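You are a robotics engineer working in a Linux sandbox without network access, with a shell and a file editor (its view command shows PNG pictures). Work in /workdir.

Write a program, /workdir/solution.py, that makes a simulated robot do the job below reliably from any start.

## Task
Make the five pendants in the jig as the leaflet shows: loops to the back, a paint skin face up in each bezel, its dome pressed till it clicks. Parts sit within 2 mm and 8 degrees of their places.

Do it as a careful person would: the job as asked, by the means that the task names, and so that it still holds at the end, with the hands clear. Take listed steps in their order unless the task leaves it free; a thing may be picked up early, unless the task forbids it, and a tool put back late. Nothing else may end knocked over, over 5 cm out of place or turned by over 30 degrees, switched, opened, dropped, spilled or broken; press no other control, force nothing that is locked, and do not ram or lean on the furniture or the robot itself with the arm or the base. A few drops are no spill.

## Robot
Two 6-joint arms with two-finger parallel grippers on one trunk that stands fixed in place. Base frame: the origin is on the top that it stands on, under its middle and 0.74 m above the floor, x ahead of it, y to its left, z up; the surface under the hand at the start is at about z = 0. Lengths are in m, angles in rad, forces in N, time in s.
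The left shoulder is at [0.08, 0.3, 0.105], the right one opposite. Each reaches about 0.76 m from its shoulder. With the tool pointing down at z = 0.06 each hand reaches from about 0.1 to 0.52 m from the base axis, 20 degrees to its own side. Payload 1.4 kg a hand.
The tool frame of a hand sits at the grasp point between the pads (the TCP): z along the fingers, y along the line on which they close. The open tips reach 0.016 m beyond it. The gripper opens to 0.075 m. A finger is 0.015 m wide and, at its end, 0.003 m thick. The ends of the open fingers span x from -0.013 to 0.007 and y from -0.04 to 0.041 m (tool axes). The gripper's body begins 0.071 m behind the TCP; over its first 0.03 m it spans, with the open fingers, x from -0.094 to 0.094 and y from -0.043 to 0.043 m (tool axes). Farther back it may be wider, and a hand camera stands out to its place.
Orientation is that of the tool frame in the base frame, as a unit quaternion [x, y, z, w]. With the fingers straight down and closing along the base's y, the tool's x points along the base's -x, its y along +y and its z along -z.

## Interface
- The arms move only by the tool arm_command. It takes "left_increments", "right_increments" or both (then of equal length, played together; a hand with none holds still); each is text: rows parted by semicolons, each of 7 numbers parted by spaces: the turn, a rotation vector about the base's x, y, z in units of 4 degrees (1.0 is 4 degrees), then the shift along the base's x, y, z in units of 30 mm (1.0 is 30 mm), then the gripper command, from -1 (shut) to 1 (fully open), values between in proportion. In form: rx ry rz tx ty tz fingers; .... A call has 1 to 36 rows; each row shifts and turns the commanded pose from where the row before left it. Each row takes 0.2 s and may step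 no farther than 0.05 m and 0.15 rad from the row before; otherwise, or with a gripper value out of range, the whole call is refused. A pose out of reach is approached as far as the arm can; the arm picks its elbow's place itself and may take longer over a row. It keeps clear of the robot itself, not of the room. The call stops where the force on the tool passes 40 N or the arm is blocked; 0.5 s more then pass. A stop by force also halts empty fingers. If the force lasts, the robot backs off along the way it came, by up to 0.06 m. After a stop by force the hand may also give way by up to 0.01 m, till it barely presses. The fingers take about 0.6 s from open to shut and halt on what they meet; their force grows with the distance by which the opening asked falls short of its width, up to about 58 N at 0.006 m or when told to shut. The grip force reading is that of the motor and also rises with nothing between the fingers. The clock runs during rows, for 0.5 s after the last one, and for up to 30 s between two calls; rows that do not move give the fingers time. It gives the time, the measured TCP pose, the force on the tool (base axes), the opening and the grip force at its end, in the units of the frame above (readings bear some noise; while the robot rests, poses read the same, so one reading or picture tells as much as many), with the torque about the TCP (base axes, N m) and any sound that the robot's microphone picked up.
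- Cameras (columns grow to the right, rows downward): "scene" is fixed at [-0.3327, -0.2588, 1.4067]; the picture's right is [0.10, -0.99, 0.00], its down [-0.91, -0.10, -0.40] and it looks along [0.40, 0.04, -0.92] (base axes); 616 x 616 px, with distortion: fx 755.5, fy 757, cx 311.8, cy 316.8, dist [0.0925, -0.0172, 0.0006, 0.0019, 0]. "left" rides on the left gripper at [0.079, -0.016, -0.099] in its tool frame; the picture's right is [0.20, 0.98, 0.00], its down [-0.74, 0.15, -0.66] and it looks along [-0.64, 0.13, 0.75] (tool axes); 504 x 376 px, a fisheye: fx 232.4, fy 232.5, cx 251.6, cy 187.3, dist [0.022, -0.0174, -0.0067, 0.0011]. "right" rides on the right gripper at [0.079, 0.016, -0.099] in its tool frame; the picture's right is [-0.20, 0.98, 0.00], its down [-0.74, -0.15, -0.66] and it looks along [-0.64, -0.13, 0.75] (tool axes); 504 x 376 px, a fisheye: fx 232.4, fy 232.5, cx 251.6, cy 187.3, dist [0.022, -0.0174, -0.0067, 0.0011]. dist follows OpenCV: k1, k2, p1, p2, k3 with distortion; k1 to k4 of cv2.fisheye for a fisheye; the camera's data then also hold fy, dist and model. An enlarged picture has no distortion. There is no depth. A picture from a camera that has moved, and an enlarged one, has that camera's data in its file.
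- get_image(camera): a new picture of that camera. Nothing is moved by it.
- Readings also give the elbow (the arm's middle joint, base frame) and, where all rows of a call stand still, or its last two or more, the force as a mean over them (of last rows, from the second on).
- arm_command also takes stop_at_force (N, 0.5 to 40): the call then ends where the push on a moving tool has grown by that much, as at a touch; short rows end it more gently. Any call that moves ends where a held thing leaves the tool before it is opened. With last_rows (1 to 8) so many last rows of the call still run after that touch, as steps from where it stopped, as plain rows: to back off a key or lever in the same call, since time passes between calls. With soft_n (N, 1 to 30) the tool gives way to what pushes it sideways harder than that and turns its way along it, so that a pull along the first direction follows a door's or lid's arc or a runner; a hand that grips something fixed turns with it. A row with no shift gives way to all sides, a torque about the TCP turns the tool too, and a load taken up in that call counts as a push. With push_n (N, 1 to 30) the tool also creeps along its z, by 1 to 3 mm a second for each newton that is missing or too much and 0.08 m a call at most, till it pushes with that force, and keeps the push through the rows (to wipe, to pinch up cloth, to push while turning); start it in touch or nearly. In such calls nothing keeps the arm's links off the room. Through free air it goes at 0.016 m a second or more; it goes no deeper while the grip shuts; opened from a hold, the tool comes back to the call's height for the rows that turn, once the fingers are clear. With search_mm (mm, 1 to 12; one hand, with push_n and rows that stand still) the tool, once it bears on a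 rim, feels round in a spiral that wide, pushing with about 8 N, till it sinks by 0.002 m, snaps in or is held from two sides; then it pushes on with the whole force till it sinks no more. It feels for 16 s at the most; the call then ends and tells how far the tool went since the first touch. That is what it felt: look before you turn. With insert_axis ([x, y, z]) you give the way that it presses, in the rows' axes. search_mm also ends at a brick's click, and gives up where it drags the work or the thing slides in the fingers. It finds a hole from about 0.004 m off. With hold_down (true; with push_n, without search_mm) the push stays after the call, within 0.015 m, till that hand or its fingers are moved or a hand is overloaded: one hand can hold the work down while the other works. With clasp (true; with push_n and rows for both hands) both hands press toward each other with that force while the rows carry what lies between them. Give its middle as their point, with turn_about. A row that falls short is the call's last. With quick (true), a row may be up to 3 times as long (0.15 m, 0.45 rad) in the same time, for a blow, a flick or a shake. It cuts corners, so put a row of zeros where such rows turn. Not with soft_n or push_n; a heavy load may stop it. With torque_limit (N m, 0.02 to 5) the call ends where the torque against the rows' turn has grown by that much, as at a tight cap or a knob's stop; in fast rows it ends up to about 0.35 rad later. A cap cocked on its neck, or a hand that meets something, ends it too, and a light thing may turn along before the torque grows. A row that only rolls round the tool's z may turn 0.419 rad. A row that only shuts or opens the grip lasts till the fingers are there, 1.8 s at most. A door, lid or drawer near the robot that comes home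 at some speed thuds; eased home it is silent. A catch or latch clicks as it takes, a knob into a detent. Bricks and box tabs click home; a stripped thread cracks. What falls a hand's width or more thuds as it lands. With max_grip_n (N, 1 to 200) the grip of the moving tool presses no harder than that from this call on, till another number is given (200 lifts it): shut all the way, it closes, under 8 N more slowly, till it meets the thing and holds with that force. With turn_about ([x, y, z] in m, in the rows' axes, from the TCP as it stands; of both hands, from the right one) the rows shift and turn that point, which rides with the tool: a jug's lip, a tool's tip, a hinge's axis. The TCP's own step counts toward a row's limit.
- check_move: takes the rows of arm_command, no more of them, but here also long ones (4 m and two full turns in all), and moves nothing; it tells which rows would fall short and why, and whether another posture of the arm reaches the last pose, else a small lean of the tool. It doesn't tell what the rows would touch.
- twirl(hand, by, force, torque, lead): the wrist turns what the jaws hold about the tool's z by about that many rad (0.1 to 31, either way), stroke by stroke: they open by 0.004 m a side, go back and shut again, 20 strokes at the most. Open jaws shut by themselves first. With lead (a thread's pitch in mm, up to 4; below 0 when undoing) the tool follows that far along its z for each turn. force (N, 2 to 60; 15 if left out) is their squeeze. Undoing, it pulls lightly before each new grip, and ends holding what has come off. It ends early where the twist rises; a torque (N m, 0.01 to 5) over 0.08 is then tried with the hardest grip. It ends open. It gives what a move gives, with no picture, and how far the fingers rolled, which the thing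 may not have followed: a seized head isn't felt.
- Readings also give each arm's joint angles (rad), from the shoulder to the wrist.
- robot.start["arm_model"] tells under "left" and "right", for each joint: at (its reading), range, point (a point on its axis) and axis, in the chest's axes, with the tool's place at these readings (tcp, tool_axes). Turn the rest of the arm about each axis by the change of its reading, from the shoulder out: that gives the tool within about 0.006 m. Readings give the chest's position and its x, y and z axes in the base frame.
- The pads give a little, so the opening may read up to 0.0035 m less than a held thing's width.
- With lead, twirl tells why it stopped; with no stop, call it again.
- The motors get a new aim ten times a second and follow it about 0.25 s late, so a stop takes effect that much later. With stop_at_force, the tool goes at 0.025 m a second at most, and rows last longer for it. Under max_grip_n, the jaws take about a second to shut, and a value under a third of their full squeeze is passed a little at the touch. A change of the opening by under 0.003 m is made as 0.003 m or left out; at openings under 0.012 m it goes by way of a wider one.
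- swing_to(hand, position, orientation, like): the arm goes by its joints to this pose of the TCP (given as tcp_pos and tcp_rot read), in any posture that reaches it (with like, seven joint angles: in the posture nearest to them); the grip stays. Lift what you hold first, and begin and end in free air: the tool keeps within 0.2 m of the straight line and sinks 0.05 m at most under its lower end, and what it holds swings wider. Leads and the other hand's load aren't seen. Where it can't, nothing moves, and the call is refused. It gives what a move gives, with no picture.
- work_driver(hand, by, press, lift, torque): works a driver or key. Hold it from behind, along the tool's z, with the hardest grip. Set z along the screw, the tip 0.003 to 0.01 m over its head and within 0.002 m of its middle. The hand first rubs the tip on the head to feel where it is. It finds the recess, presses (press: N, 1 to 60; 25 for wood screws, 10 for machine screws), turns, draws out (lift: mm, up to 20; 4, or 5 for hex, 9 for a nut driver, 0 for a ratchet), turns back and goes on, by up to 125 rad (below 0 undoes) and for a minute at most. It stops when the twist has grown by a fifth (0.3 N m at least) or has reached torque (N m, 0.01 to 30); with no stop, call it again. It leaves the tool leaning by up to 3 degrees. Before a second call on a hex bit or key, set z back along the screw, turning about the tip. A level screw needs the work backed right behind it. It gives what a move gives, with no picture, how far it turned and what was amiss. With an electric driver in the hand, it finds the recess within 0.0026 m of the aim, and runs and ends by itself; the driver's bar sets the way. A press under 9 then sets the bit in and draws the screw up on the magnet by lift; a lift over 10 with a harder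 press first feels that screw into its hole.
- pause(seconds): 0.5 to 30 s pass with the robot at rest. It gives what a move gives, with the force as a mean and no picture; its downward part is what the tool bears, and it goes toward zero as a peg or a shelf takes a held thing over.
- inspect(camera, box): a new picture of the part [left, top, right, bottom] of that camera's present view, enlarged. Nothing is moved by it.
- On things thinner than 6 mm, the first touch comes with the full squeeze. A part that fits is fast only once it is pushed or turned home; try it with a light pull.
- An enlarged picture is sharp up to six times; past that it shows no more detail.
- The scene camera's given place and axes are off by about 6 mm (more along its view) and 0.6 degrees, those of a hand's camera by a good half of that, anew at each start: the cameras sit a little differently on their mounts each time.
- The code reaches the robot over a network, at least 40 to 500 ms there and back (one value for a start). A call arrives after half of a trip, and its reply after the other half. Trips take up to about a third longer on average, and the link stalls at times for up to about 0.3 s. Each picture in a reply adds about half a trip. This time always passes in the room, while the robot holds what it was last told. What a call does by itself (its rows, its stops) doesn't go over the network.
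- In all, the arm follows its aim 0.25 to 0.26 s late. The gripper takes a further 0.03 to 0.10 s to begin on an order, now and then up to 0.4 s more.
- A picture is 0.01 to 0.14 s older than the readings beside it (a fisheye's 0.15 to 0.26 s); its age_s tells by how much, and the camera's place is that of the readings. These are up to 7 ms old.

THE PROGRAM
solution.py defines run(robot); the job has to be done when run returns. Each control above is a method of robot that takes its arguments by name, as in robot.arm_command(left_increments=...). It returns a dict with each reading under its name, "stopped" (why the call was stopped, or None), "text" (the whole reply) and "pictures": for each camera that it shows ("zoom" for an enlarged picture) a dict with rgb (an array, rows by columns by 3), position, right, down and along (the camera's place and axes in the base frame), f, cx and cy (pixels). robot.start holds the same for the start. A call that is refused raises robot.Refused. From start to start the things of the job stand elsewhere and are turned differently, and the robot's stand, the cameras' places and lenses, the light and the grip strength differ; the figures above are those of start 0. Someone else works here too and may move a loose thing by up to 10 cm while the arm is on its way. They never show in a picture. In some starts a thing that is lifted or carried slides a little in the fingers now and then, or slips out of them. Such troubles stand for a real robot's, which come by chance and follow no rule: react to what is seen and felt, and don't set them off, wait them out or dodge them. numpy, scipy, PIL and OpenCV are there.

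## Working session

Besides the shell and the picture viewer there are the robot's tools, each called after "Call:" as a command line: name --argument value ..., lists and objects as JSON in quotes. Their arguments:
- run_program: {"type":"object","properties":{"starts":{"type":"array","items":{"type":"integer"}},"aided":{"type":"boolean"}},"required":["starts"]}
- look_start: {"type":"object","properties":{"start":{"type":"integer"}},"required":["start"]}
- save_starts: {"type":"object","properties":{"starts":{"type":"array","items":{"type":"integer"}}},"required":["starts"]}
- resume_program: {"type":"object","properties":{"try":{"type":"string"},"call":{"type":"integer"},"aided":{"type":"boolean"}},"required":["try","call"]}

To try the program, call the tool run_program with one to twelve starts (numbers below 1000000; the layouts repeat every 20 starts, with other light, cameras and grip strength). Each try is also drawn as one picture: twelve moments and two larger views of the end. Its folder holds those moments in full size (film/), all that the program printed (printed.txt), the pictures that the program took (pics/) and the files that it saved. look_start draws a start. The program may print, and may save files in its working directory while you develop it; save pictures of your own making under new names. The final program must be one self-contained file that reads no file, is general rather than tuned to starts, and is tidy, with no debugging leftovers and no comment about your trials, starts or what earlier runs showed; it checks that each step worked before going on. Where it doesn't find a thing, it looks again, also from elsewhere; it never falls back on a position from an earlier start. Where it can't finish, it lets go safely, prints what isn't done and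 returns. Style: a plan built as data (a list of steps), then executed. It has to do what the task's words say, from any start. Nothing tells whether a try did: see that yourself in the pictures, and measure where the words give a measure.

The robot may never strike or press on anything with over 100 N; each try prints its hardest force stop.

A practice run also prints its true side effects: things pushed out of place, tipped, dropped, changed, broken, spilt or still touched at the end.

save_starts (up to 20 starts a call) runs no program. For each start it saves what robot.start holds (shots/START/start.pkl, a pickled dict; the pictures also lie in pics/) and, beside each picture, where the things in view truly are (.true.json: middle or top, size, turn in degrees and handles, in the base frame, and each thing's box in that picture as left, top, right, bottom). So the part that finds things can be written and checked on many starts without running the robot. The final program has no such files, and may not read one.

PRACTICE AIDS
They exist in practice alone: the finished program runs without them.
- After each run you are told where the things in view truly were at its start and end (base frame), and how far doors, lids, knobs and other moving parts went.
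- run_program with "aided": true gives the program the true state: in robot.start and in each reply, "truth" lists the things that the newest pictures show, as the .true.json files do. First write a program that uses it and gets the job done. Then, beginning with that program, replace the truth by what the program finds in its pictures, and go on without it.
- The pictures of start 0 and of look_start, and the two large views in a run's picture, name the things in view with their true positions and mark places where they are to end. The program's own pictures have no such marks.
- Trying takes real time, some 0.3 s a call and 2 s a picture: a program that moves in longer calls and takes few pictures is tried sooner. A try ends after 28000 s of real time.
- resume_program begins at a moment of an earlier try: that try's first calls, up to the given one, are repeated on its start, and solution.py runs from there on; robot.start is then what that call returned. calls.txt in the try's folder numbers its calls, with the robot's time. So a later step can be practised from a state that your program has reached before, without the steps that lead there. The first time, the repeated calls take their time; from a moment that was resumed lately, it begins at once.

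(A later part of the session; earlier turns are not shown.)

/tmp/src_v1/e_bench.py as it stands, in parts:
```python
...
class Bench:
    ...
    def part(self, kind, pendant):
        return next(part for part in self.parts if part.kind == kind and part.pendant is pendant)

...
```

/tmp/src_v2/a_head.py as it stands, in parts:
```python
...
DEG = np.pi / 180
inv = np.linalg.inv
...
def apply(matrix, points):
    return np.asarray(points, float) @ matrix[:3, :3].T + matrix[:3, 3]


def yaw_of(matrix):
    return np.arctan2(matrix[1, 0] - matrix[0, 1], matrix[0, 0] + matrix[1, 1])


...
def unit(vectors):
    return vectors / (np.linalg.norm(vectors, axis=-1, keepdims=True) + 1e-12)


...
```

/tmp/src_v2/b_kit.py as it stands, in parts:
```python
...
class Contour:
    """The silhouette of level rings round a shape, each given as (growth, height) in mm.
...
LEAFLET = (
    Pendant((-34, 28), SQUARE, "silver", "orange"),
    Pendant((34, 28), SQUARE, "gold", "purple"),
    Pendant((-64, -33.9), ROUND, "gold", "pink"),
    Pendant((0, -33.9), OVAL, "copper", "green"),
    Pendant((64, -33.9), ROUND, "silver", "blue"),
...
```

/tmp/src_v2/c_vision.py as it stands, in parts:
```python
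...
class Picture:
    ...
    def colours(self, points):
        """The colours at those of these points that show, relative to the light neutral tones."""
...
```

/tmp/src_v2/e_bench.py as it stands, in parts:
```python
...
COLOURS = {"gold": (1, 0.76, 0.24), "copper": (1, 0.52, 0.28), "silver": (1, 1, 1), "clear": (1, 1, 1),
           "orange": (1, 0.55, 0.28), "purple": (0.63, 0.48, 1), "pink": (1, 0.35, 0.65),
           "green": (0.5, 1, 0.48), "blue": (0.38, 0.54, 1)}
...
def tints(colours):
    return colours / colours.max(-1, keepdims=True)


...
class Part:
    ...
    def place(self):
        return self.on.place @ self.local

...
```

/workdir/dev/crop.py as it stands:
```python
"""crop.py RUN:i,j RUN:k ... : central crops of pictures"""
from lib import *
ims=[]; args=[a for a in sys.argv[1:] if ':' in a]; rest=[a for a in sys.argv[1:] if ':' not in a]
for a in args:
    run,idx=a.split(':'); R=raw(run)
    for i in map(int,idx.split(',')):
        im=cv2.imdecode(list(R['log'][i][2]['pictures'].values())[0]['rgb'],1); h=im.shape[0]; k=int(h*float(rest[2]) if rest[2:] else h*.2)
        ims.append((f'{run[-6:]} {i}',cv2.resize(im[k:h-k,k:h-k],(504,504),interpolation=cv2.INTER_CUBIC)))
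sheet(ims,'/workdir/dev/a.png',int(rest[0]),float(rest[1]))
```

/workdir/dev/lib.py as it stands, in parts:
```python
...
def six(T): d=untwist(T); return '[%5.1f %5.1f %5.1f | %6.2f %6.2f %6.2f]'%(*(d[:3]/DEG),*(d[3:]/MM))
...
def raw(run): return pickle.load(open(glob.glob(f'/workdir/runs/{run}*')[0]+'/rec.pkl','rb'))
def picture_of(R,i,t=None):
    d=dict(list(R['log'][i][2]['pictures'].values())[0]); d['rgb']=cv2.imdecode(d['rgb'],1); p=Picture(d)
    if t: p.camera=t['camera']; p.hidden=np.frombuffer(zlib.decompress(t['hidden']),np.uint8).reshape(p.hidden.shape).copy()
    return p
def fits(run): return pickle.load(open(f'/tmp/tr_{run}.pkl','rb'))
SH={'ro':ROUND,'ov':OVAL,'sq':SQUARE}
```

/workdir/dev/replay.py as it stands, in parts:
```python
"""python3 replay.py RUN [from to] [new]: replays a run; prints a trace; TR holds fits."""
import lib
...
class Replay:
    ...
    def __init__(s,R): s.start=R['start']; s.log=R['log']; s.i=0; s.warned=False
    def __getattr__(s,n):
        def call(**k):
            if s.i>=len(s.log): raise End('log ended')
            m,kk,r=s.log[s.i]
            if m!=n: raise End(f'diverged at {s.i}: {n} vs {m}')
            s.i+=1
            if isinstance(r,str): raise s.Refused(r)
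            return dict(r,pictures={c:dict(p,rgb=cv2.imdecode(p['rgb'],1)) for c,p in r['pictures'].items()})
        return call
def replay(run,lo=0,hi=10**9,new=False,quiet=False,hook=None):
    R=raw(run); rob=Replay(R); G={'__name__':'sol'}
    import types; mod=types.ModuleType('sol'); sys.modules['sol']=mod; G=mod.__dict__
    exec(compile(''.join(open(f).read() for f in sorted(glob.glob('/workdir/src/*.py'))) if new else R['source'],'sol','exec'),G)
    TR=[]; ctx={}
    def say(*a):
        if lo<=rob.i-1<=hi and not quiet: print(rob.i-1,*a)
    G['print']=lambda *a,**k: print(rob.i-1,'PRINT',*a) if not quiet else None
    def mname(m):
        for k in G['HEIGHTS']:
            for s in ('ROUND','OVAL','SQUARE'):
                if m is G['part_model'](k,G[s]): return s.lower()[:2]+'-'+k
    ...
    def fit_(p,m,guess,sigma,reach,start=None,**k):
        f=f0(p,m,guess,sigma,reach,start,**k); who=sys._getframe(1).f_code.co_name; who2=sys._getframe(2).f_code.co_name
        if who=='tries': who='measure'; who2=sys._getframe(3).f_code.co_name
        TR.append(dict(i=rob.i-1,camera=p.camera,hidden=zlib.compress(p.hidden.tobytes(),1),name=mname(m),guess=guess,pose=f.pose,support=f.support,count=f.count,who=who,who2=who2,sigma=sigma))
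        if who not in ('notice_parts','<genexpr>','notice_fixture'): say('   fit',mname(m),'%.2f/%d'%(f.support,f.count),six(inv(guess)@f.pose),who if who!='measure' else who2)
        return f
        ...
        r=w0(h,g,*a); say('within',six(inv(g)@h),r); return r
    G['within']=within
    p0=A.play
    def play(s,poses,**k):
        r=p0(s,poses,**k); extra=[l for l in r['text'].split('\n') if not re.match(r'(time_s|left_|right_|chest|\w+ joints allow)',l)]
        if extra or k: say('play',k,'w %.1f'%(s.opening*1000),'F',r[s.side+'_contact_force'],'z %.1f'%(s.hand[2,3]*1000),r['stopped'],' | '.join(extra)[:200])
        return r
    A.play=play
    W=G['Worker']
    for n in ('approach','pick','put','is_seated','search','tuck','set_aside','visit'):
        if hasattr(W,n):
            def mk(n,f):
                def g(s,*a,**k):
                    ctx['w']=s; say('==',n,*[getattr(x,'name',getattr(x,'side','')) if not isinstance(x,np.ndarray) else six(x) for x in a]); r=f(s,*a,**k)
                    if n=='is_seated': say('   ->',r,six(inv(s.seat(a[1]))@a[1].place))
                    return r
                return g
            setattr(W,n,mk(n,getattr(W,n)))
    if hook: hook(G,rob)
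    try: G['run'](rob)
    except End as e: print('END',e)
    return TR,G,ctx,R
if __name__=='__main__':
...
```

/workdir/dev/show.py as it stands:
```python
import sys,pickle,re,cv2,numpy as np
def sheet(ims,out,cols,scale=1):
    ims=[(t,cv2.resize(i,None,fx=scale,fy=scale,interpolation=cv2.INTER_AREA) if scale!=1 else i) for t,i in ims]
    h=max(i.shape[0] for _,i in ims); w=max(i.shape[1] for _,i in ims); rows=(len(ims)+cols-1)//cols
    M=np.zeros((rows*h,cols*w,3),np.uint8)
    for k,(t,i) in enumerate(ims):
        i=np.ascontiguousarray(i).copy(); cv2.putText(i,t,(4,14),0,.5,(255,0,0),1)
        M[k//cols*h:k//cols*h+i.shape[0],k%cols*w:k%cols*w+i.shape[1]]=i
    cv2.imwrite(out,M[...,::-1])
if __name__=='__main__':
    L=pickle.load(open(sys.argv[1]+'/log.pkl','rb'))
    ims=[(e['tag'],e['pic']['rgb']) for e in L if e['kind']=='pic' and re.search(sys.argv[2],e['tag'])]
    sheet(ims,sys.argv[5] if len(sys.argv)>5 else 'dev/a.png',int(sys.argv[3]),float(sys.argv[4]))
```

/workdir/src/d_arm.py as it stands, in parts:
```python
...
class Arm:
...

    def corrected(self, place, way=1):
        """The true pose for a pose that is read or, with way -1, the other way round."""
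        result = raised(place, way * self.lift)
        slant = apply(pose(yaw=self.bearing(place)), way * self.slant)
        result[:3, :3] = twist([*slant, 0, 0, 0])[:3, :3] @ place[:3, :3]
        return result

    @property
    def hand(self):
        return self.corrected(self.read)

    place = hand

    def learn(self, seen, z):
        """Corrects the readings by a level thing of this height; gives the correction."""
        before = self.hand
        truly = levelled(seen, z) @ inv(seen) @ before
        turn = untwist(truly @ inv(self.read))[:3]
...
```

Call:
run_program --starts '[1,9]' --aided true

```text
start 1: the program ran to its end; ended at 1284 s after 617 calls; force stops 0; side effects: none; picture: runs/017_start1/film.png
truly, at the start (base frame, m): round bezel middle [0.193, -0.127, 0.02], turned -61.0 degrees; round paint skin middle [0.242, -0.449, 0.016], turned -124.0 degrees; oval bezel middle [0.118, 0.068, 0.02], turned -75.0 degrees; oval paint skin middle [0.208, 0.028, 0.016], turned -74.0 degrees; round bezel middle [0.262, -0.101, 0.02], turned -65.0 degrees; round paint skin middle [0.183, 0.094, 0.016], turned -69.0 degrees; square bezel middle [0.168, -0.062, 0.02], turned -62.0 degrees; square paint skin middle [0.214, -0.513, 0.016], turned -109.0 degrees; square bezel middle [0.143, 0.002, 0.02], turned -81.0 degrees; square paint skin middle [0.234, -0.037, 0.016], turned -59.0 degrees; round glass dome middle [0.146, -0.483, 0.021], turned -122.0 degrees; oval glass dome middle [0.185, -0.577, 0.021], turned -118.0 degrees; round glass dome middle [0.089, -0.611, 0.021], turned -114.0 degrees; square glass dome middle [0.174, -0.419, 0.021], turned -110.0 degrees; square glass dome middle [0.118, -0.547,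 0.021], turned -106.0 degrees; leaflet middle [0.502, -0.167, 0.133], turned -90.0 degrees
truly, at the end (base frame, m): round bezel middle [0.235, -0.216, 0.021], turned -92.0 degrees; round paint skin middle [0.231, -0.216, 0.019], turned -123.0 degrees; oval bezel middle [0.235, -0.28, 0.021], turned -89.0 degrees; oval paint skin middle [0.23, -0.28, 0.019], turned -88.0 degrees; round bezel middle [0.235, -0.344, 0.021], turned -89.0 degrees; round paint skin middle [0.231, -0.345, 0.019], turned -68.0 degrees; square bezel middle [0.297, -0.246, 0.021], turned -90.0 degrees; square paint skin middle [0.214, -0.513, 0.016], turned -109.0 degrees; square bezel middle [0.297, -0.314, 0.021], turned -90.0 degrees; square paint skin middle [0.293, -0.313, 0.019], turned -89.0 degrees; round glass dome middle [0.231, -0.344, 0.027], turned -121.0 degrees; oval glass dome middle [0.23, -0.28, 0.027], turned -89.0 degrees; round glass dome middle [0.231, -0.216, 0.027], turned -114.0 degrees; square glass dome middle [0.293, -0.314, 0.027], turned -90.0 degrees; square glass dome middle [0.118, -0.547, 0.021], turned -106.0 degrees; leaflet middle [0.502, -0.167, 0.133], turned -90.0 degrees
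168 purple square skin (2, 0)
184 purple square skin tuck (0,)
195 purple square skin tuck (90, -90)
222 green oval skin (0, 2)
233 green oval skin tuck (0,)
247 green oval skin tuck (90, -90)
orange square skin the orange square skin is not where it was
276 blue round skin (-1.2, -1.2)
287 blue round skin tuck (0,)
299 blue round skin tuck (90, -90)
334 pink round skin (0, -3.5)
345 pink round skin tuck (0,)
359 pink round skin tuck (90, -90)
394 clear oval dome (0, 2)
the clear oval dome did not click
403 clear oval dome pressed
414 clear oval dome tuck (0,)
428 clear oval dome tuck (90, -90)
clicked
466 clear round dome (0, -2)
clicked
475 clear round dome pressed
clear square dome no arm can bring the clear square dome to its place
511 clear square dome (1.2, -1.2)
521 clear square dome tuck (0,)
540 clear square dome tuck (90, -90)
clicked
579 clear round dome (0, -4)
594 clear round dome tuck (0,)
606 clear round dome tuck (90, -90)
clicked

start 9: the program ran to its end; ended at 758 s after 381 calls; force stops 0; side effects: none; picture: runs/017_start9/film.png
truly, at the start (base frame, m): round bezel middle [0.234, -0.094, 0.02], turned -63.0 degrees; round paint skin middle [0.225, -0.457, 0.016], turned -104.0 degrees; oval bezel middle [0.167, 0.104, 0.02], turned -77.0 degrees; oval paint skin middle [0.255, 0.061, 0.016], turned -76.0 degrees; round bezel middle [0.304, -0.07, 0.02], turned -67.0 degrees; round paint skin middle [0.233, 0.127, 0.016], turned -71.0 degrees; square bezel middle [0.211, -0.028, 0.02], turned -64.0 degrees; square paint skin middle [0.22, -0.527, 0.016], turned -89.0 degrees; square bezel middle [0.189, 0.037, 0.02], turned -83.0 degrees; square paint skin middle [0.278, -0.006, 0.016], turned -61.0 degrees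; round glass dome middle [0.146, -0.521, 0.021], turned -102.0 degrees; oval glass dome middle [0.214, -0.596, 0.021], turned -98.0 degrees; round glass dome middle [0.135, -0.661, 0.021], turned -94.0 degrees; square glass dome middle [0.151, -0.451, 0.021], turned -90.0 degrees; square glass dome middle [0.141, -0.591, 0.021], turned -86.0 degrees; leaflet middle [0.5, -0.312, 0.133], turned -96.0 degrees
truly, at the end (base frame, m): round bezel middle [0.234, -0.094, 0.02], turned -63.0 degrees; round paint skin middle [0.301, -0.518, 0.001], turned -138.0 degrees; oval bezel middle [0.234, -0.28, 0.021], turned -90.0 degrees; oval paint skin middle [0.255, 0.061, 0.016], turned -76.0 degrees; round bezel middle [0.304, -0.07, 0.02], turned -67.0 degrees; round paint skin middle [0.285, -0.159, 0.001], turned -6.0 degrees; square bezel middle [0.215, -0.013, 0.018], turned -101.0 degrees; square paint skin middle [0.055, -0.518, 0.001], turned -170.0 degrees; square bezel middle [0.297, -0.314, 0.021], turned -90.0 degrees; square paint skin middle [0.278, -0.006, 0.016], turned -61.0 degrees; round glass dome middle [0.282, -0.439, 0.006], turned -124.0 degrees; oval glass dome middle [0.276, -0.581, 0.006], turned -134.0 degrees; round glass dome middle [0.064, -0.607, 0.006], turned -174.0 degrees; square glass dome middle [0.154, -0.105, 0.006], turned -24.0 degrees; square glass dome middle [0.293, -0.314, 0.027], turned -90.0 degrees; leaflet middle [0.5, -0.312, 0.133], turned -96.0 degrees
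gold round bezel the gold round bezel is not where it was
silver square bezel no arm can bring the silver square bezel to its place
silver round bezel the silver round bezel is not where it was
pink round skin the gold round bezel cannot be made out in its nest
orange square skin the right hand cannot make out the nest
blue round skin the silver round bezel cannot be made out in its nest
purple square skin no arm can bring the purple square skin to its place
green oval skin the green oval skin is not where it was
clear square dome the right hand cannot make out the nest
clear round dome the gold round bezel cannot be made out in its nest
clear oval dome the right hand does not settle where it should
319 clear square dome (1.2, -1.2)
331 clear square dome tuck (0,)
342 clear square dome tuck (90, -90)
clicked
clear round dome the silver round bezel cannot be made out in its nest
```

```bash
cd /workdir/dev; export OMP_NUM_THREADS=1; python3 - <<'E'
s=open('replay.py').read()
s=s.replace("""        if who not in ('notice_parts','<genexpr>','notice_fixture'): say(""","""        if who not in ('notice_parts','<genexpr>','notice_fixture','measure'): say(""")
s=s.replace("""    W=G['Worker']
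""","""    W=G['Worker']
    lo0=W.locate
    def locate(s,picture,part,*a,**k):
        n=len(TR); was=part.place; r=lo0(s,picture,part,*a,**k); T=[t for t in TR[n:] if t['name'][2]=='-'] or TR[n:]
        b=min(T,key=lambda t:np.abs(t['pose']-part.place).sum()) if r else max(T,key=lambda t:t['support']); b['chosen']=True
        say('   locate',b['name'],r,'%.2f/%d'%(b['support'],b['count']),'x%d'%len(T),six(inv(was)@b['pose']),sys._getframe(1).f_code.co_name); return r
    W.locate=locate
    np0=W.notice_parts
    def notice_parts(s,*a,**k):
        m=[p for p in s.parts if p.missing]; np0(s,*a,**k); ctx['w']=s
        for p in m:
            if not p.missing: say('   noticed',p.name,(p.place[:3,3]*1000).round(),round(yaw_of(p.place)/DEG))
    W.notice_parts=notice_parts
""")
s=s.replace("""    exec(compile(''.join(open(f).read() for f in sorted(glob.glob('/workdir/src/*.py'))) if new else R['source'],'sol','exec'),G)""","""    exec(compile(''.join(open(f).read() for f in sorted(glob.glob('/workdir/src/*.py'))) if new else R['source'],'sol','exec'),G)""")
s=s.replace("def __getattr__(s,n):","@property\n    def log_(s): return s.log\n    def __getattr__(s,n):")
open('replay.py','w').write(s)
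E
python3 replay.py 017_start9 > /tmp/t9.txt 2>&1 & python3 replay.py 017_start1 > /tmp/t1.txt 2>&1; wait; head -70 /tmp/t9.txt | cut -c1-150
```

```text
4    noticed orange square skin [ 217. -526.   15.] -89
4    noticed pink round skin [ 222. -456.   15.] -90
4    noticed clear square dome [ 149. -450.   15.] -90
4    noticed clear square dome [ 138. -590.   15.] -84
4    noticed clear round dome [ 143. -521.   15.] -90
4    noticed clear oval dome [ 213. -597.   15.] -97
4    noticed clear round dome [ 133. -662.   15.] -90
5    noticed gold square bezel [182.  42.  15.] -84
5    noticed gold round bezel [187.  58.   6.] -100
5    noticed copper oval bezel [159. 109.  15.] -79
5    noticed blue round skin [229. 133.  15.] -90
6 == approach right gold square bezel [  0.0   0.0   0.0 |   0.00   0.00   4.50]
10 lower r [181.5  41.7  46. ] [  0.0   0.6  -0.1 |  -1.90  -2.05   5.00] lag [-5 10  6 -7  5 -7]
11    fit BOARD 0.78/158 [  2.0  -2.0  -5.7 |  27.67   3.30  -6.97] register
11    fit BOARD 0.91/157 [ -2.0   0.2  -6.0 |  28.28  -0.83   0.43] register
12    locate sq-bezel True 0.95/229 x1 [  0.0   0.0   1.4 |   2.41  -1.79  -0.99] sight
13 == pick right gold square bezel [  0.0   0.0   0.0 |   0.00   0.00   4.50]
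15 lower r [192.6  17.1  27. ] [ -0.1   0.0  -0.0 |  -0.15   1.05   0.26] lag [-2  8 10 -9  6 -4]
16    locate sq-bezel True 0.98/247 x1 [  0.3  -0.2   0.1 |  -2.17   1.64   0.93] sight
16 within [ -0.3   0.3  -0.1 |   2.04  -0.58  -0.68] True
17 lower r [194.1  19.3  19.4] [ -0.1   0.3  -0.3 |  -0.16  -0.37   0.33] lag [-1 10  7 -7  8 -6]
18    locate sq-bezel True 0.96/247 x1 [  0.1  -0.0  -0.1 |   0.21   0.35   0.09] sight
18 within [ -0.2   0.3  -0.2 |  -0.36  -0.72   0.25] True
19 play {'max_grip_n': 15} w 37.4 F [0.4, 0.4, 1.2] z 18.9 None 
21    locate sq-bezel True 0.92/203 x1 [  0.4   0.5   0.5 |   0.03  -0.36  -0.47] pick
21 == put gold square bezel
23 lower r [ 287.  -314.6   45.1] [ -0.0  -0.1  -0.0 |   0.28  -0.45  -1.07] lag [-1  9  3 -3  7 -6]
24    fit sq-bezel 0.94/205 [ -0.0  -0.0   0.0 |  -0.06  -0.25  -0.05] follow
25    fit JIG_AND_PLATE 0.91/653 [ -0.9  -0.4  -5.9 |  -2.76   6.12  -0.96] register
26 lower r [ 290.  -314.4   31.1] [ -0.1  -0.2   0.2 |   0.04   0.25  -0.02] lag [-2  8  4 -4  5 -5]
27    fit JIG 0.94/183 [  0.4  -0.2  -0.1 |  -1.18   0.87   0.43] view_nest
27    fit sq-bezel 0.95/203 [ -0.1  -0.0   0.0 |  -0.06  -0.31  -0.07] follow
27 within [ -0.5  -0.0   0.4 |   1.20  -0.44  -0.76] True
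28 lower r [ 290.8 -313.3   21.8] [ -0.0  -0.1   0.1 |   0.03  -0.45   0.78] lag [-3  9  4 -5  5 -5]
29    fit JIG 0.95/183 [ -0.1   0.0  -0.0 |   0.02  -0.24  -0.29] view_nest
29    fit sq-bezel 0.97/202 [ -0.1  -0.0   0.0 |  -0.05  -0.29  -0.07] follow
29 within [  0.1  -0.1   0.2 |  -0.00  -0.21   1.13] False
30 lower r [ 290.5 -313.3   21.8] [ -0.1   0.1  -0.1 |  -0.21   0.02  -0.65] lag [-2  8  5 -5  6 -5]
31    fit JIG 0.93/179 [  0.1   0.1   0.1 |   0.10   0.13   0.22] view_nest
31    fit sq-bezel 0.94/201 [ -0.0  -0.0   0.0 |  -0.05  -0.29  -0.06] follow
31 within [ -0.2   0.0  -0.1 |  -0.29  -0.14  -0.86] True
32 play {'max_grip_n': 15} w 49.4 F [-0.7, -0.4, 0.7] z 20.9 None 
33 == is_seated right gold square bezel 
34    fit JIG 0.97/208 [ -0.2  -0.0  -0.1 |   0.26  -0.64   0.54] view_nest
34    locate sq-bezel True 0.96/247 x1 [ -1.6   0.2  -0.3 |  -0.35  -0.53  -0.18] is_seated
34    -> True [  0.0   0.0  -0.3 |  -0.35  -0.53  -0.18]
35 == approach right gold round bezel [  0.0   0.0  45.0 |   0.00   0.00   4.50]
37 lower r [201.   34.9  46. ] [ -0.2  -0.0  -0.1 |   0.53   0.17   0.70] lag [  0   5  11 -12   7  -3]
38    fit BOARD 0.92/165 [  0.2   0.6  -0.0 |  -1.14  -0.43   3.23] register
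39    locate ro-bezel False 0.32/236 x54 [ 16.9 -23.6  -3.8 |  -2.14  21.47   2.05] sight
39 PRINT gold round bezel the gold round bezel is not where it was
42 == approach right copper oval bezel [  0.0   0.0   0.0 |   0.00   0.00   4.50]
44 lower r [178.1  88.9  46. ] [  0.1   0.0   0.1 |  -0.90  -0.61   0.72] lag [ -3   4  16 -14   6  -4]
45    fit BOARD 0.84/144 [ -1.2  -0.2   0.0 |   0.61  -3.72   1.88] register
46    locate ov-bezel True 0.93/230 x2 [  1.6   0.2   2.2 |   2.79  -1.43  -4.56] sight
47 == pick right copper oval bezel [  0.0   0.0   0.0 |   0.00   0.00   4.50]
48 lower r [174.1  84.9  24.1] [ -0.5  -0.9  -0.0 |   2.23  -1.27  -7.81] lag [ -3  -2   9 -10   6  -4]
49    locate ov-bezel True 0.91/225 x1 [  0.1  -0.0  -0.1 |   0.95   0.39   0.47] sight
49 within [ -0.6  -0.8   0.0 |   1.27  -1.67  -8.28] False
50 lower r [174.6  84.   24.6] [ -0.2  -0.1  -0.3 |  -0.06   0.01  -3.75] lag [-2 -6  7 -6  7 -6]
51    locate ov-bezel True 0.93/232 x1 [ -0.1   0.0   0.1 |  -0.52  -0.49  -0.14] sight
51 within [ -0.1  -0.2  -0.4 |   0.47   0.50  -3.61] False
52 lower r [174.1  84.5  24.4] [ -0.1  -0.0   0.2 |  -0.15  -0.98  -1.68] lag [-3 -7  5 -4  8 -5]
53    locate ov-bezel True 0.92/232 x1 [ -0.0   0.0  -0.0 |   0.21   0.15   0.28] sight
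53 within [ -0.1  -0.1   0.2 |  -0.36  -1.13  -1.95] True
54 lower r [174.3  84.3  15.5] [  0.0   0.1  -0.1 |  -0.55  -0.34  -0.44] lag [-3 -6  3 -2  8 -7]
55    locate ov-bezel True 0.91/232 x1 [  0.2   0.0   0.0 |  -0.24   0.07  -0.32] sight
55 within [ -0.1   0.1  -0.2 |  -0.31  -0.40  -0.12] True
56 play {'max_grip_n': 15} w 34.6 F [0.2, 0.8, -0.2] z 13.5 None 
58    locate ov-bezel True 0.89/195 x1 [  0.1   0.1   0.2 |   0.04  -0.22  -0.28] pick
```

View /workdir/runs/017_start9/film.png

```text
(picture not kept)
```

```bash
cd /workdir/dev; export OMP_NUM_THREADS=1; sed -n 70,400p /tmp/t9.txt | grep -v "lower\|within\|fit " | head -40 | cut -c1-150; grep -n "noticed\|PRINT" /tmp/t1.txt | head -40; python3 crop.py 017_start9:2,3,4,5 017_start1:4,5 3 1.1 0.001
```

```text
58    locate ov-bezel True 0.89/195 x1 [  0.1   0.1   0.2 |   0.04  -0.22  -0.28] pick
58 == put copper oval bezel
67 play {'max_grip_n': 15} w 46.6 F [0.6, 0.0, 0.4] z 21.0 None 
68 == is_seated right copper oval bezel 
69    locate ov-bezel True 0.91/231 x1 [ -1.0  -0.6  -0.3 |   0.03  -0.05  -0.81] is_seated
69    -> True [  0.0   0.0  -0.3 |   0.03  -0.05  -0.81]
69 == search silver square bezel
75    noticed silver square bezel [210. -17.   6.] -65
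75    noticed purple square skin [242. 150.   0.] -126
75    noticed green oval skin [259.  75.   6.] -80
80 PRINT silver square bezel no arm can bring the silver square bezel to its place
80 == search silver round bezel
98    noticed silver round bezel [199. -34.  15.] -79
100 == approach right silver round bezel [  0.0   0.0   0.0 |   0.00   0.00   4.50]
104    locate ro-bezel False 0.54/232 x54 [  1.2  -6.3  12.5 |   7.92   7.99 -10.16] sight
104 PRINT silver round bezel the silver round bezel is not where it was
105 == approach right pink round skin [  0.0   0.0   0.0 |   0.00   0.00   0.60]
109    locate ro-skin True 0.97/95 x1 [  1.1  -0.7  -0.0 |   1.37  -2.16  -1.96] sight
109 == pick right pink round skin [  0.0   0.0   0.0 |   0.00   0.00   0.60]
112    locate ro-skin True 1.00/108 x1 [ -1.5   1.0  -0.0 |   2.41   1.38  -1.79] sight
114    locate ro-skin True 1.00/107 x1 [ -0.4  -0.1  -0.0 |  -0.12  -0.02   0.89] sight
116    locate ro-skin True 1.00/107 x1 [  0.0   0.0  -0.0 |  -0.03   0.06   0.28] sight
117 play {'max_grip_n': 15} w 34.9 F [1.3, -0.8, 0.8] z 11.4 None 
119    locate ro-skin True 0.99/86 x1 [  0.1  -0.1   0.0 |   0.07   0.34  -0.27] pick
119 == put pink round skin
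125    locate ro-bezel False 0.00/0 x15 [  0.0   0.0  -0.0 |   0.00   0.00   0.00] look_at_nest
125 PRINT pink round skin the gold round bezel cannot be made out in its nest
126 == set_aside pink round skin
130 play {'max_grip_n': 15} w 46.9 F [0.7, -0.4, 0.6] z 0.8 None 
131 == approach right orange square skin [  0.0   0.0   0.0 |   0.00   0.00   0.60]
135    locate sq-skin True 1.00/115 x1 [  0.0   0.0   0.4 |   0.92  -2.97  -0.63] sight
135 == pick right orange square skin [  0.0   0.0   0.0 |   0.00   0.00   0.60]
137    locate sq-skin True 1.00/115 x1 [  0.1  -0.2  -0.0 |  -0.44  -0.44   0.18] sight
139    locate sq-skin True 0.99/115 x1 [  0.0  -0.0  -0.1 |  -0.36   0.07   0.18] sight
140 play {'max_grip_n': 15} w 32.3 F [-0.3, -0.4, 1.1] z 13.1 None 
142    locate sq-skin True 0.96/74 x1 [ -0.0  -1.0   0.1 |   0.07   0.57  -0.26] pick
142 == put orange square skin
148 PRINT orange square skin the right hand cannot make out the nest
149 == set_aside orange square skin
153 play {'max_grip_n': 15} w 44.4 F [0.1, 0.1, 0.4] z -0.3 None 
1:4    noticed clear round dome [  91. -589.   15.] -90
2:4    noticed clear oval dome [ 186. -555.   15.] -120
3:5    noticed silver square bezel [167. -51.  15.] -62
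4:5    noticed gold square bezel [142.  14.  15.] -81
5:5    noticed gold round bezel [ 191. -115.   15.] -61
6:5    noticed copper oval bezel [117.  78.  15.] -75
7:5    noticed silver round bezel [260. -89.  15.] -65
8:5    noticed orange square skin [117.  78.  15.] -75
9:5    noticed purple square skin [235. -25.  15.] -60
10:5    noticed green oval skin [211.  39.  15.] -74
11:5    noticed blue round skin [186. 104.  15.] -90
236:168 PRINT 616 purple square skin (2, 0)
264:184 PRINT 616 purple square skin tuck (0,)
280:195 PRINT 616 purple square skin tuck (90, -90)
321:222 PRINT 616 green oval skin (0, 2)
337:233 PRINT 616 green oval skin tuck (0,)
357:247 PRINT 616 green oval skin tuck (90, -90)
362:252 PRINT orange square skin the orange square skin is not where it was
393:276 PRINT 616 blue round skin (-1.2, -1.2)
409:287 PRINT 616 blue round skin tuck (0,)
425:299 PRINT 616 blue round skin tuck (90, -90)
427:303    noticed clear square dome [ 258. -349.   16.] -122
429:309    noticed orange square skin [ 207. -524.   15.] -110
430:309    noticed pink round skin [ 235. -461.   15.] -90
431:309    noticed clear square dome [ 168. -431.   15.] -110
432:309    noticed clear round dome [ 139. -494.   15.] -90
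468:334 PRINT 616 pink round skin (0, -3.5)
484:345 PRINT 616 pink round skin tuck (0,)
504:359 PRINT 616 pink round skin tuck (90, -90)
554:394 PRINT 616 clear oval dome (0, 2)
564:402 PRINT the clear oval dome did not click
567:403 PRINT 616 clear oval dome pressed
583:414 PRINT 616 clear oval dome tuck (0,)
603:428 PRINT 616 clear oval dome tuck (90, -90)
614:437 PRINT clicked
654:466 PRINT 616 clear round dome (0, -2)
664:474 PRINT clicked
667:475 PRINT 616 clear round dome pressed
668:484 PRINT clear square dome no arm can bring the clear square dome to its place
699:511 PRINT 616 clear square dome (1.2, -1.2)
```

View /workdir/dev/a.png

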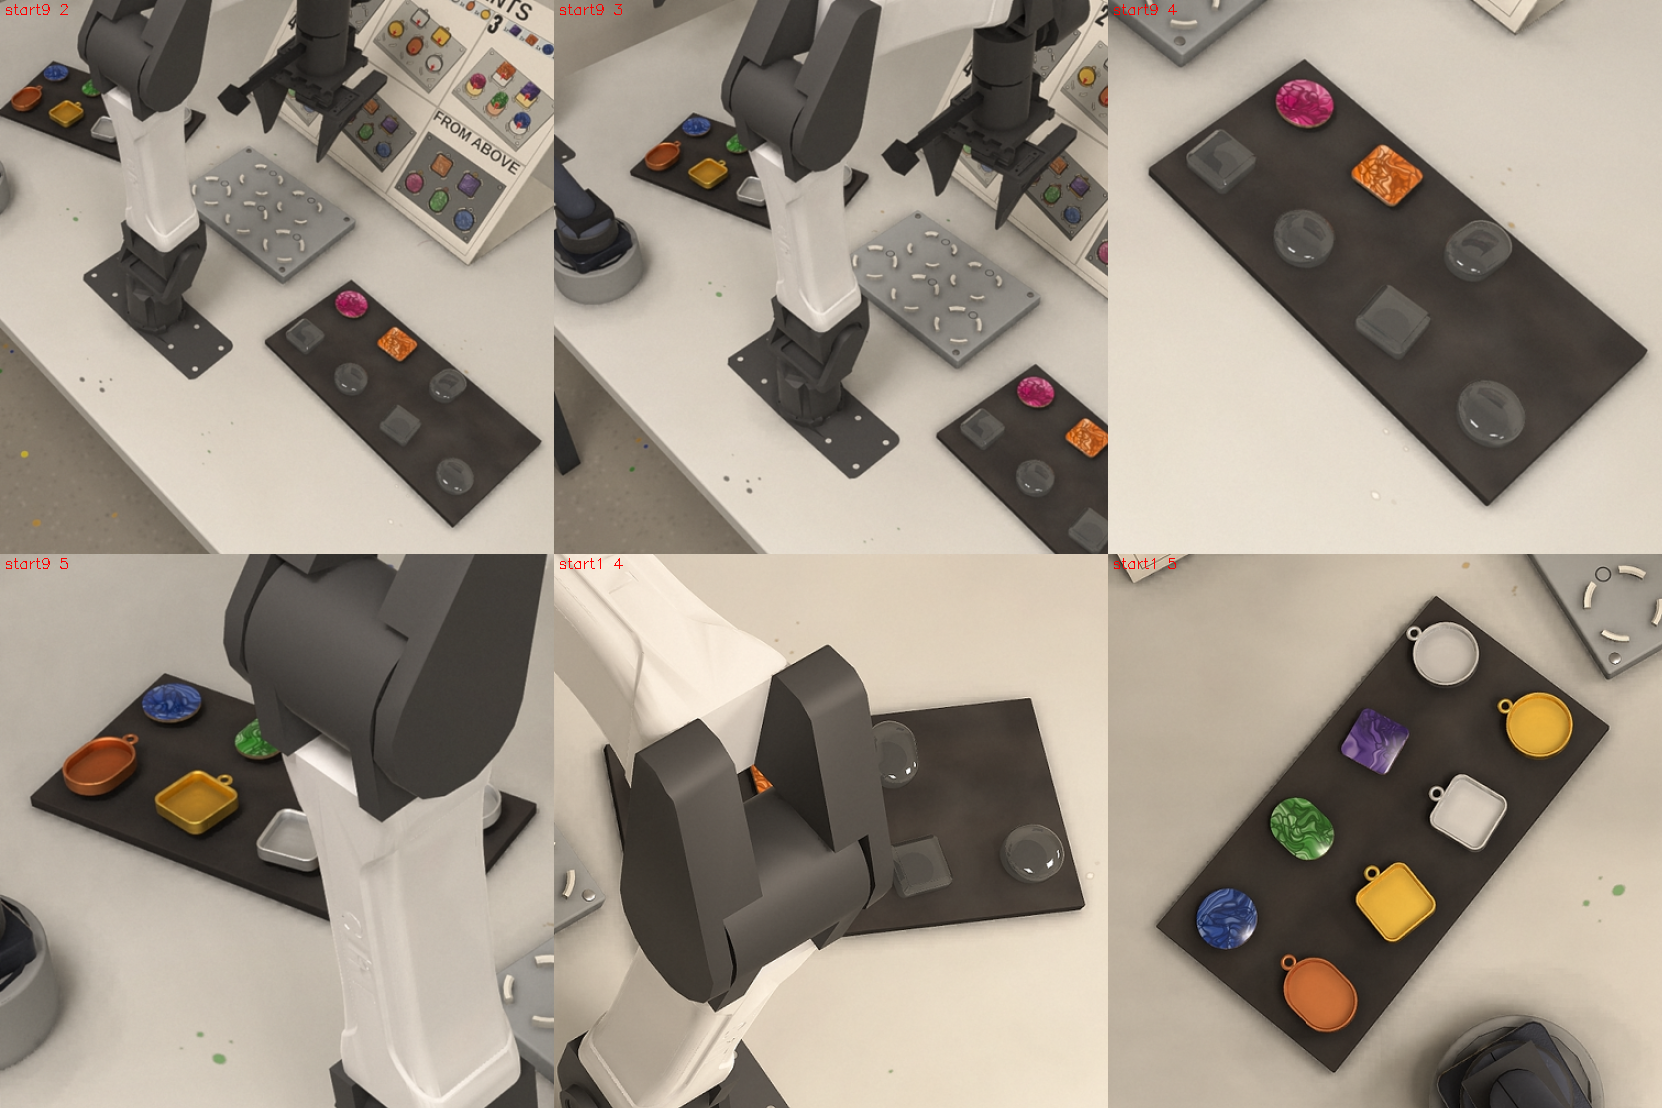

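```bash
cd /workdir/dev; export OMP_NUM_THREADS=1; python3 crop.py 017_start1:168,184,222,233,276,287,334,345,394,403,414,428,466,511,579,594 4 0.8 0.22; python3 - <<'E'
from lib import *
R=raw('017_start1')
for i in (168,184,195,222,233,247,276,287,299,334,345,359,394,403,414,428,466,475,511,521,540,579,594,606):
    T=R['log'][i][2].get('truth'); 
    print(i,[(t['name'] if 'name' in t else list(t)[:3]) for t in T][:0], [(t.get('name','')[:14],np.round(np.array(t['middle'])*1000,1).tolist()) for t in T if ('skin' in t.get('name','') and i<380 or 'dome' in t.get('name','') and i>380) and .22<t['middle'][0]<.31 and -.36<t['middle'][1]<-.2])
E
```

```text
Traceback (most recent call last):
  File "<stdin>", line 5, in <module>
KeyError: 'middle'
```

View /workdir/dev/a.png

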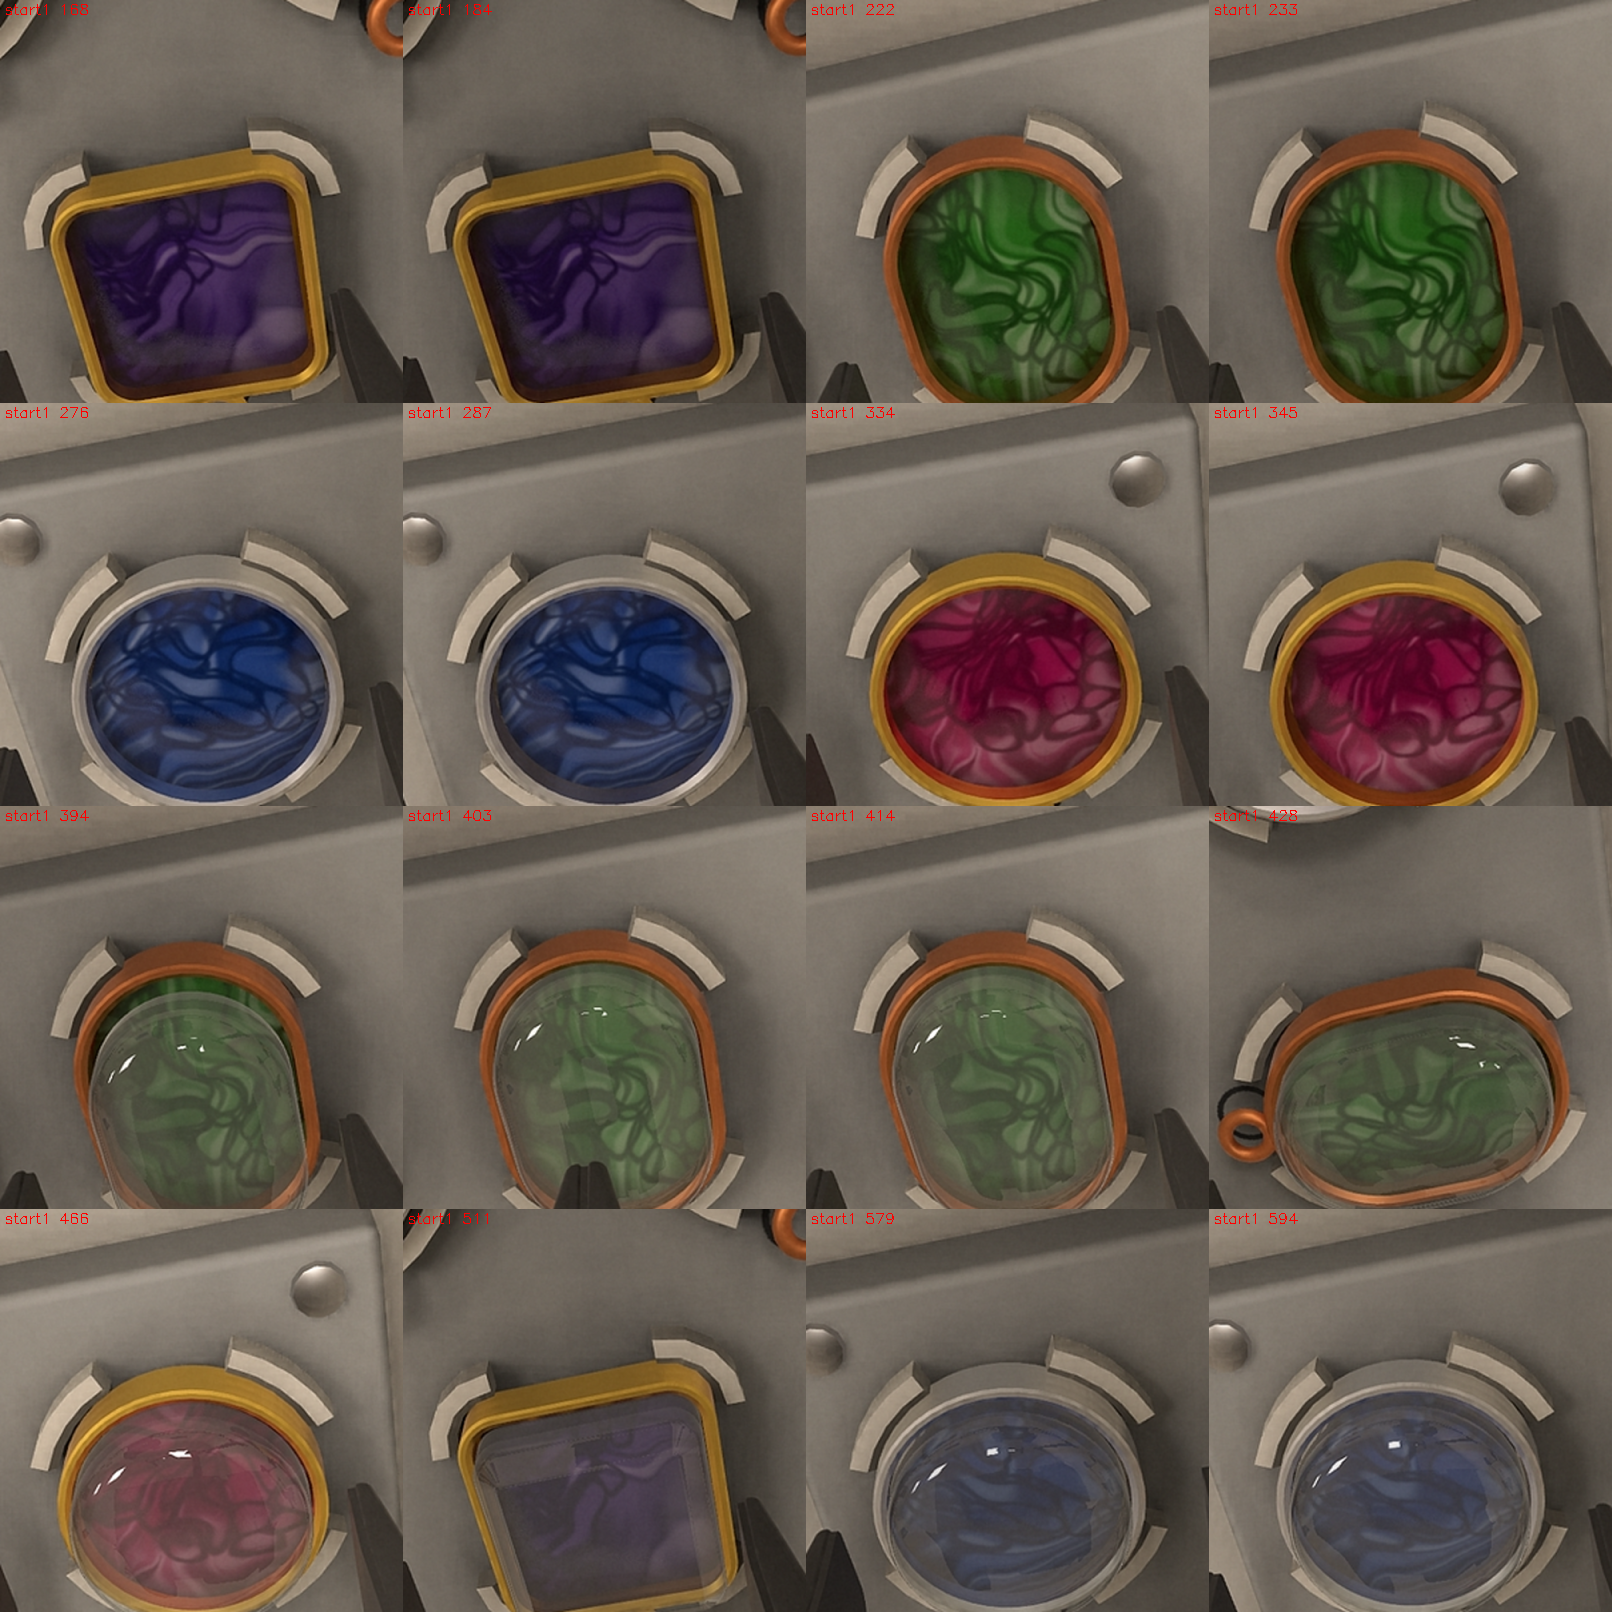

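```bash
cd /workdir/dev; export OMP_NUM_THREADS=1
cat > t12.py <<'E'
from lib import *
def items(run,idx):
    R=raw(run); TR=fits(run)
    for i in idx:
        T=[t for t in TR if t['i']==i and t['name'].endswith('bezel')]
        t=max(T,key=lambda t:t['support']); p=picture_of(R,i,t); p.hidden[:]=0
        yield i,p,t
def sat(c): return 1-c.min(-1)/c.max(-1)
data={'016_start3':[291,318,340,364,419,746,818,862,897,956,1108,1120],'017_start1':[168,195,222,247,276,334,359,394,403,428,466,511,579,606],'017_start9':[319]}
import re as _re
data['016_start7']=[int(l.split()[0]) for l in open('/tmp/t7.txt') if '->' in l][5:]
for run,idx in data.items():
  print(run); last=None
  for i,p,t in items(run,idx):
    B=t['pose']; sh=SH[t['name'][:2]]; eye=apply(inv(B),p.camera[:3,3]); u=unit(eye[:2])
    def band(g,z,**k): return p.colours(apply(B,Contour(sh,[(g,z)],**k).rings[0]))
    mid=np.vstack([band(g,9) for g in (-5,-7,-9,-11)]); paint=tints(np.median(mid,0))
    name=min(['orange','purple','pink','green','blue'],key=lambda n:-unit(np.array(COLOURS[n])-np.mean(COLOURS[n]))@unit(paint-paint.mean()))
    pen=[q for q in LEAFLET if q.paint==name][0]; metal=np.array(COLOURS[pen.metal])
    def share(c): return np.mean((tints(c)-(paint+metal)/2)@(paint-metal)>0)
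    near=band(-1.0,9,toward=eye[:2],cone=0.3)
    line='%4d %-6s sat mid %.2f (%.2f-%.2f) near %.2f/%.2f | floor %.2f rim %.2f %.2f'%(i,name,np.median(sat(mid)),*np.percentile(sat(mid),[10,90]),*np.percentile(sat(near),[50,85]),share(band(-1.6,5,toward=-eye[:2],cone=.5)),share(band(1.5,8.9)),share(band(1.9,8.9)))
    if run!='016_start7' or name!=last: print(line,paint.round(2))
    last=name
E
python3 t12.py 2>&1 | tail -60
```

```text
016_start3
 291 pink   sat mid 0.67 (0.43-0.91) near 0.60/0.76 | floor 1.00 rim 0.00 0.00 [1.   0.34 0.63]
 318 purple sat mid 0.50 (0.37-0.75) near 0.46/0.57 | floor 1.00 rim 0.00 0.00 [0.69 0.51 1.  ]
 340 green  sat mid 0.53 (0.33-0.71) near 0.44/0.55 | floor 1.00 rim 0.00 0.00 [0.58 1.   0.49]
 364 blue   sat mid 0.60 (0.49-0.83) near 0.56/0.62 | floor 1.00 rim 0.00 0.00 [0.42 0.55 1.  ]
 419 orange sat mid 0.72 (0.56-0.94) near 0.68/0.77 | floor 1.00 rim 0.00 0.00 [1.   0.56 0.29]
 746 orange sat mid 0.71 (0.43-0.95) near 0.44/0.57 | floor 1.00 rim 0.00 0.00 [1.   0.56 0.29]
 818 pink   sat mid 0.26 (0.19-0.33) near 0.13/0.19 | floor 1.00 rim 0.37 0.40 [1.   0.73 0.84]
 862 green  sat mid 0.19 (0.14-0.26) near 0.12/0.16 | floor 1.00 rim 0.40 0.28 [0.81 1.   0.82]
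 897 blue   sat mid 0.29 (0.22-0.34) near 0.18/0.23 | floor 0.90 rim 0.00 0.00 [0.7  0.78 1.  ]
 956 purple sat mid 0.22 (0.13-0.28) near 0.10/0.16 | floor 1.00 rim 0.03 0.03 [0.81 0.76 1.  ]
1108 blue   sat mid 0.34 (0.25-0.40) near 0.22/0.26 | floor 0.83 rim 0.00 0.00 [0.66 0.74 1.  ]
1120 green  sat mid 0.23 (0.18-0.30) near 0.15/0.18 | floor 1.00 rim 0.58 0.40 [0.76 1.   0.77]
017_start1
 168 purple sat mid 0.54 (0.33-0.74) near 0.48/0.56 | floor 1.00 rim 0.00 0.00 [0.71 0.51 1.  ]
 195 purple sat mid 0.44 (0.32-0.75) near 0.66/0.71 | floor 1.00 rim 0.00 0.00 [0.73 0.55 1.  ]
 222 green  sat mid 0.50 (0.32-0.71) near 0.43/0.53 | floor 1.00 rim 0.00 0.00 [0.61 1.   0.52]
 247 green  sat mid 0.51 (0.36-0.75) near 0.48/0.57 | floor 1.00 rim 0.00 0.00 [0.6 1.  0.5]
 276 blue   sat mid 0.55 (0.44-0.83) near 0.56/0.72 | floor 1.00 rim 0.00 0.00 [0.44 0.57 1.  ]
 334 pink   sat mid 0.64 (0.44-0.91) near 0.63/0.77 | floor 1.00 rim 0.00 0.00 [1.   0.38 0.61]
 359 pink   sat mid 0.61 (0.43-0.94) near 0.55/0.67 | floor 1.00 rim 0.00 0.00 [1.   0.39 0.6 ]
 394 green  sat mid 0.16 (0.11-0.23) near 0.32/0.47 | floor 1.00 rim 0.26 0.38 [0.83 1.   0.84]
 403 green  sat mid 0.18 (0.10-0.26) near 0.12/0.15 | floor 1.00 rim 0.23 0.22 [0.8 1.  0.8]
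 428 green  sat mid 0.17 (0.13-0.24) near 0.10/0.13 | floor 1.00 rim 0.22 0.24 [0.81 1.   0.81]
 466 pink   sat mid 0.28 (0.21-0.36) near 0.17/0.26 | floor 1.00 rim 0.33 0.36 [1.   0.72 0.83]
 511 purple sat mid 0.19 (0.11-0.27) near 0.11/0.16 | floor 1.00 rim 0.03 0.04 [0.83 0.79 1.  ]
 579 blue   sat mid 0.28 (0.20-0.35) near 0.17/0.22 | floor 0.90 rim 0.00 0.00 [0.72 0.77 1.  ]
 606 blue   sat mid 0.26 (0.19-0.32) near 0.17/0.22 | floor 0.83 rim 0.00 0.00 [0.74 0.8  1.  ]
017_start9
 319 orange sat mid 0.46 (0.38-0.56) near 0.38/0.40 | floor 1.00 rim 0.90 0.99 [1.   0.83 0.52]
016_start7
 192 orange sat mid 0.72 (0.55-0.95) near 0.79/0.91 | floor 1.00 rim 0.00 0.00 [1.   0.55 0.28]
 252 purple sat mid 0.49 (0.33-0.73) near 0.49/0.60 | floor 1.00 rim 0.00 0.00 [0.71 0.53 1.  ]
 281 green  sat mid 0.47 (0.31-0.70) near 0.39/0.52 | floor 1.00 rim 0.00 0.00 [0.63 1.   0.55]
 308 blue   sat mid 0.57 (0.44-0.84) near 0.53/0.66 | floor 1.00 rim 0.00 0.00 [0.42 0.56 1.  ]
 388 pink   sat mid 0.62 (0.43-0.90) near 0.62/0.82 | floor 1.00 rim 0.00 0.00 [1.   0.38 0.62]
 392 orange sat mid 0.75 (0.57-0.95) near 0.70/0.80 | floor 1.00 rim 0.00 0.00 [1.   0.54 0.24]
 431 blue   sat mid 0.59 (0.48-0.83) near 0.50/0.60 | floor 1.00 rim 0.00 0.00 [0.4  0.55 1.  ]
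 460 orange sat mid 0.74 (0.58-0.95) near 0.70/0.80 | floor 1.00 rim 0.00 0.00 [1.   0.55 0.27]
 490 blue   sat mid 0.59 (0.48-0.82) near 0.49/0.60 | floor 1.00 rim 0.00 0.00 [0.41 0.55 1.  ]
 523 orange sat mid 0.74 (0.58-0.95) near 0.69/0.78 | floor 1.00 rim 0.00 0.00 [1.   0.54 0.27]
 553 blue   sat mid 0.59 (0.48-0.83) near 0.49/0.61 | floor 1.00 rim 0.00 0.00 [0.4  0.55 1.  ]
 568 orange sat mid 0.74 (0.58-0.94) near 0.70/0.83 | floor 1.00 rim 0.00 0.00 [1.   0.55 0.26]
 675 green  sat mid 0.17 (0.12-0.25) near 0.11/0.15 | floor 1.00 rim 0.41 0.29 [0.82 1.   0.83]
 714 pink   sat mid 0.26 (0.21-0.37) near 0.15/0.21 | floor 1.00 rim 0.41 0.39 [1.   0.72 0.83]
 764 blue   sat mid 0.29 (0.20-0.35) near 0.17/0.23 | floor 0.90 rim 0.00 0.00 [0.71 0.78 1.  ]
 979 pink   sat mid 0.30 (0.24-0.40) near 0.19/0.26 | floor 1.00 rim 0.34 0.30 [1.   0.68 0.8 ]
 984 green  sat mid 0.20 (0.13-0.27) near 0.12/0.15 | floor 1.00 rim 0.28 0.24 [0.8  1.   0.81]
 989 blue   sat mid 0.32 (0.26-0.39) near 0.18/0.23 | floor 1.00 rim 0.15 0.00 [0.68 0.74 1.  ]
```

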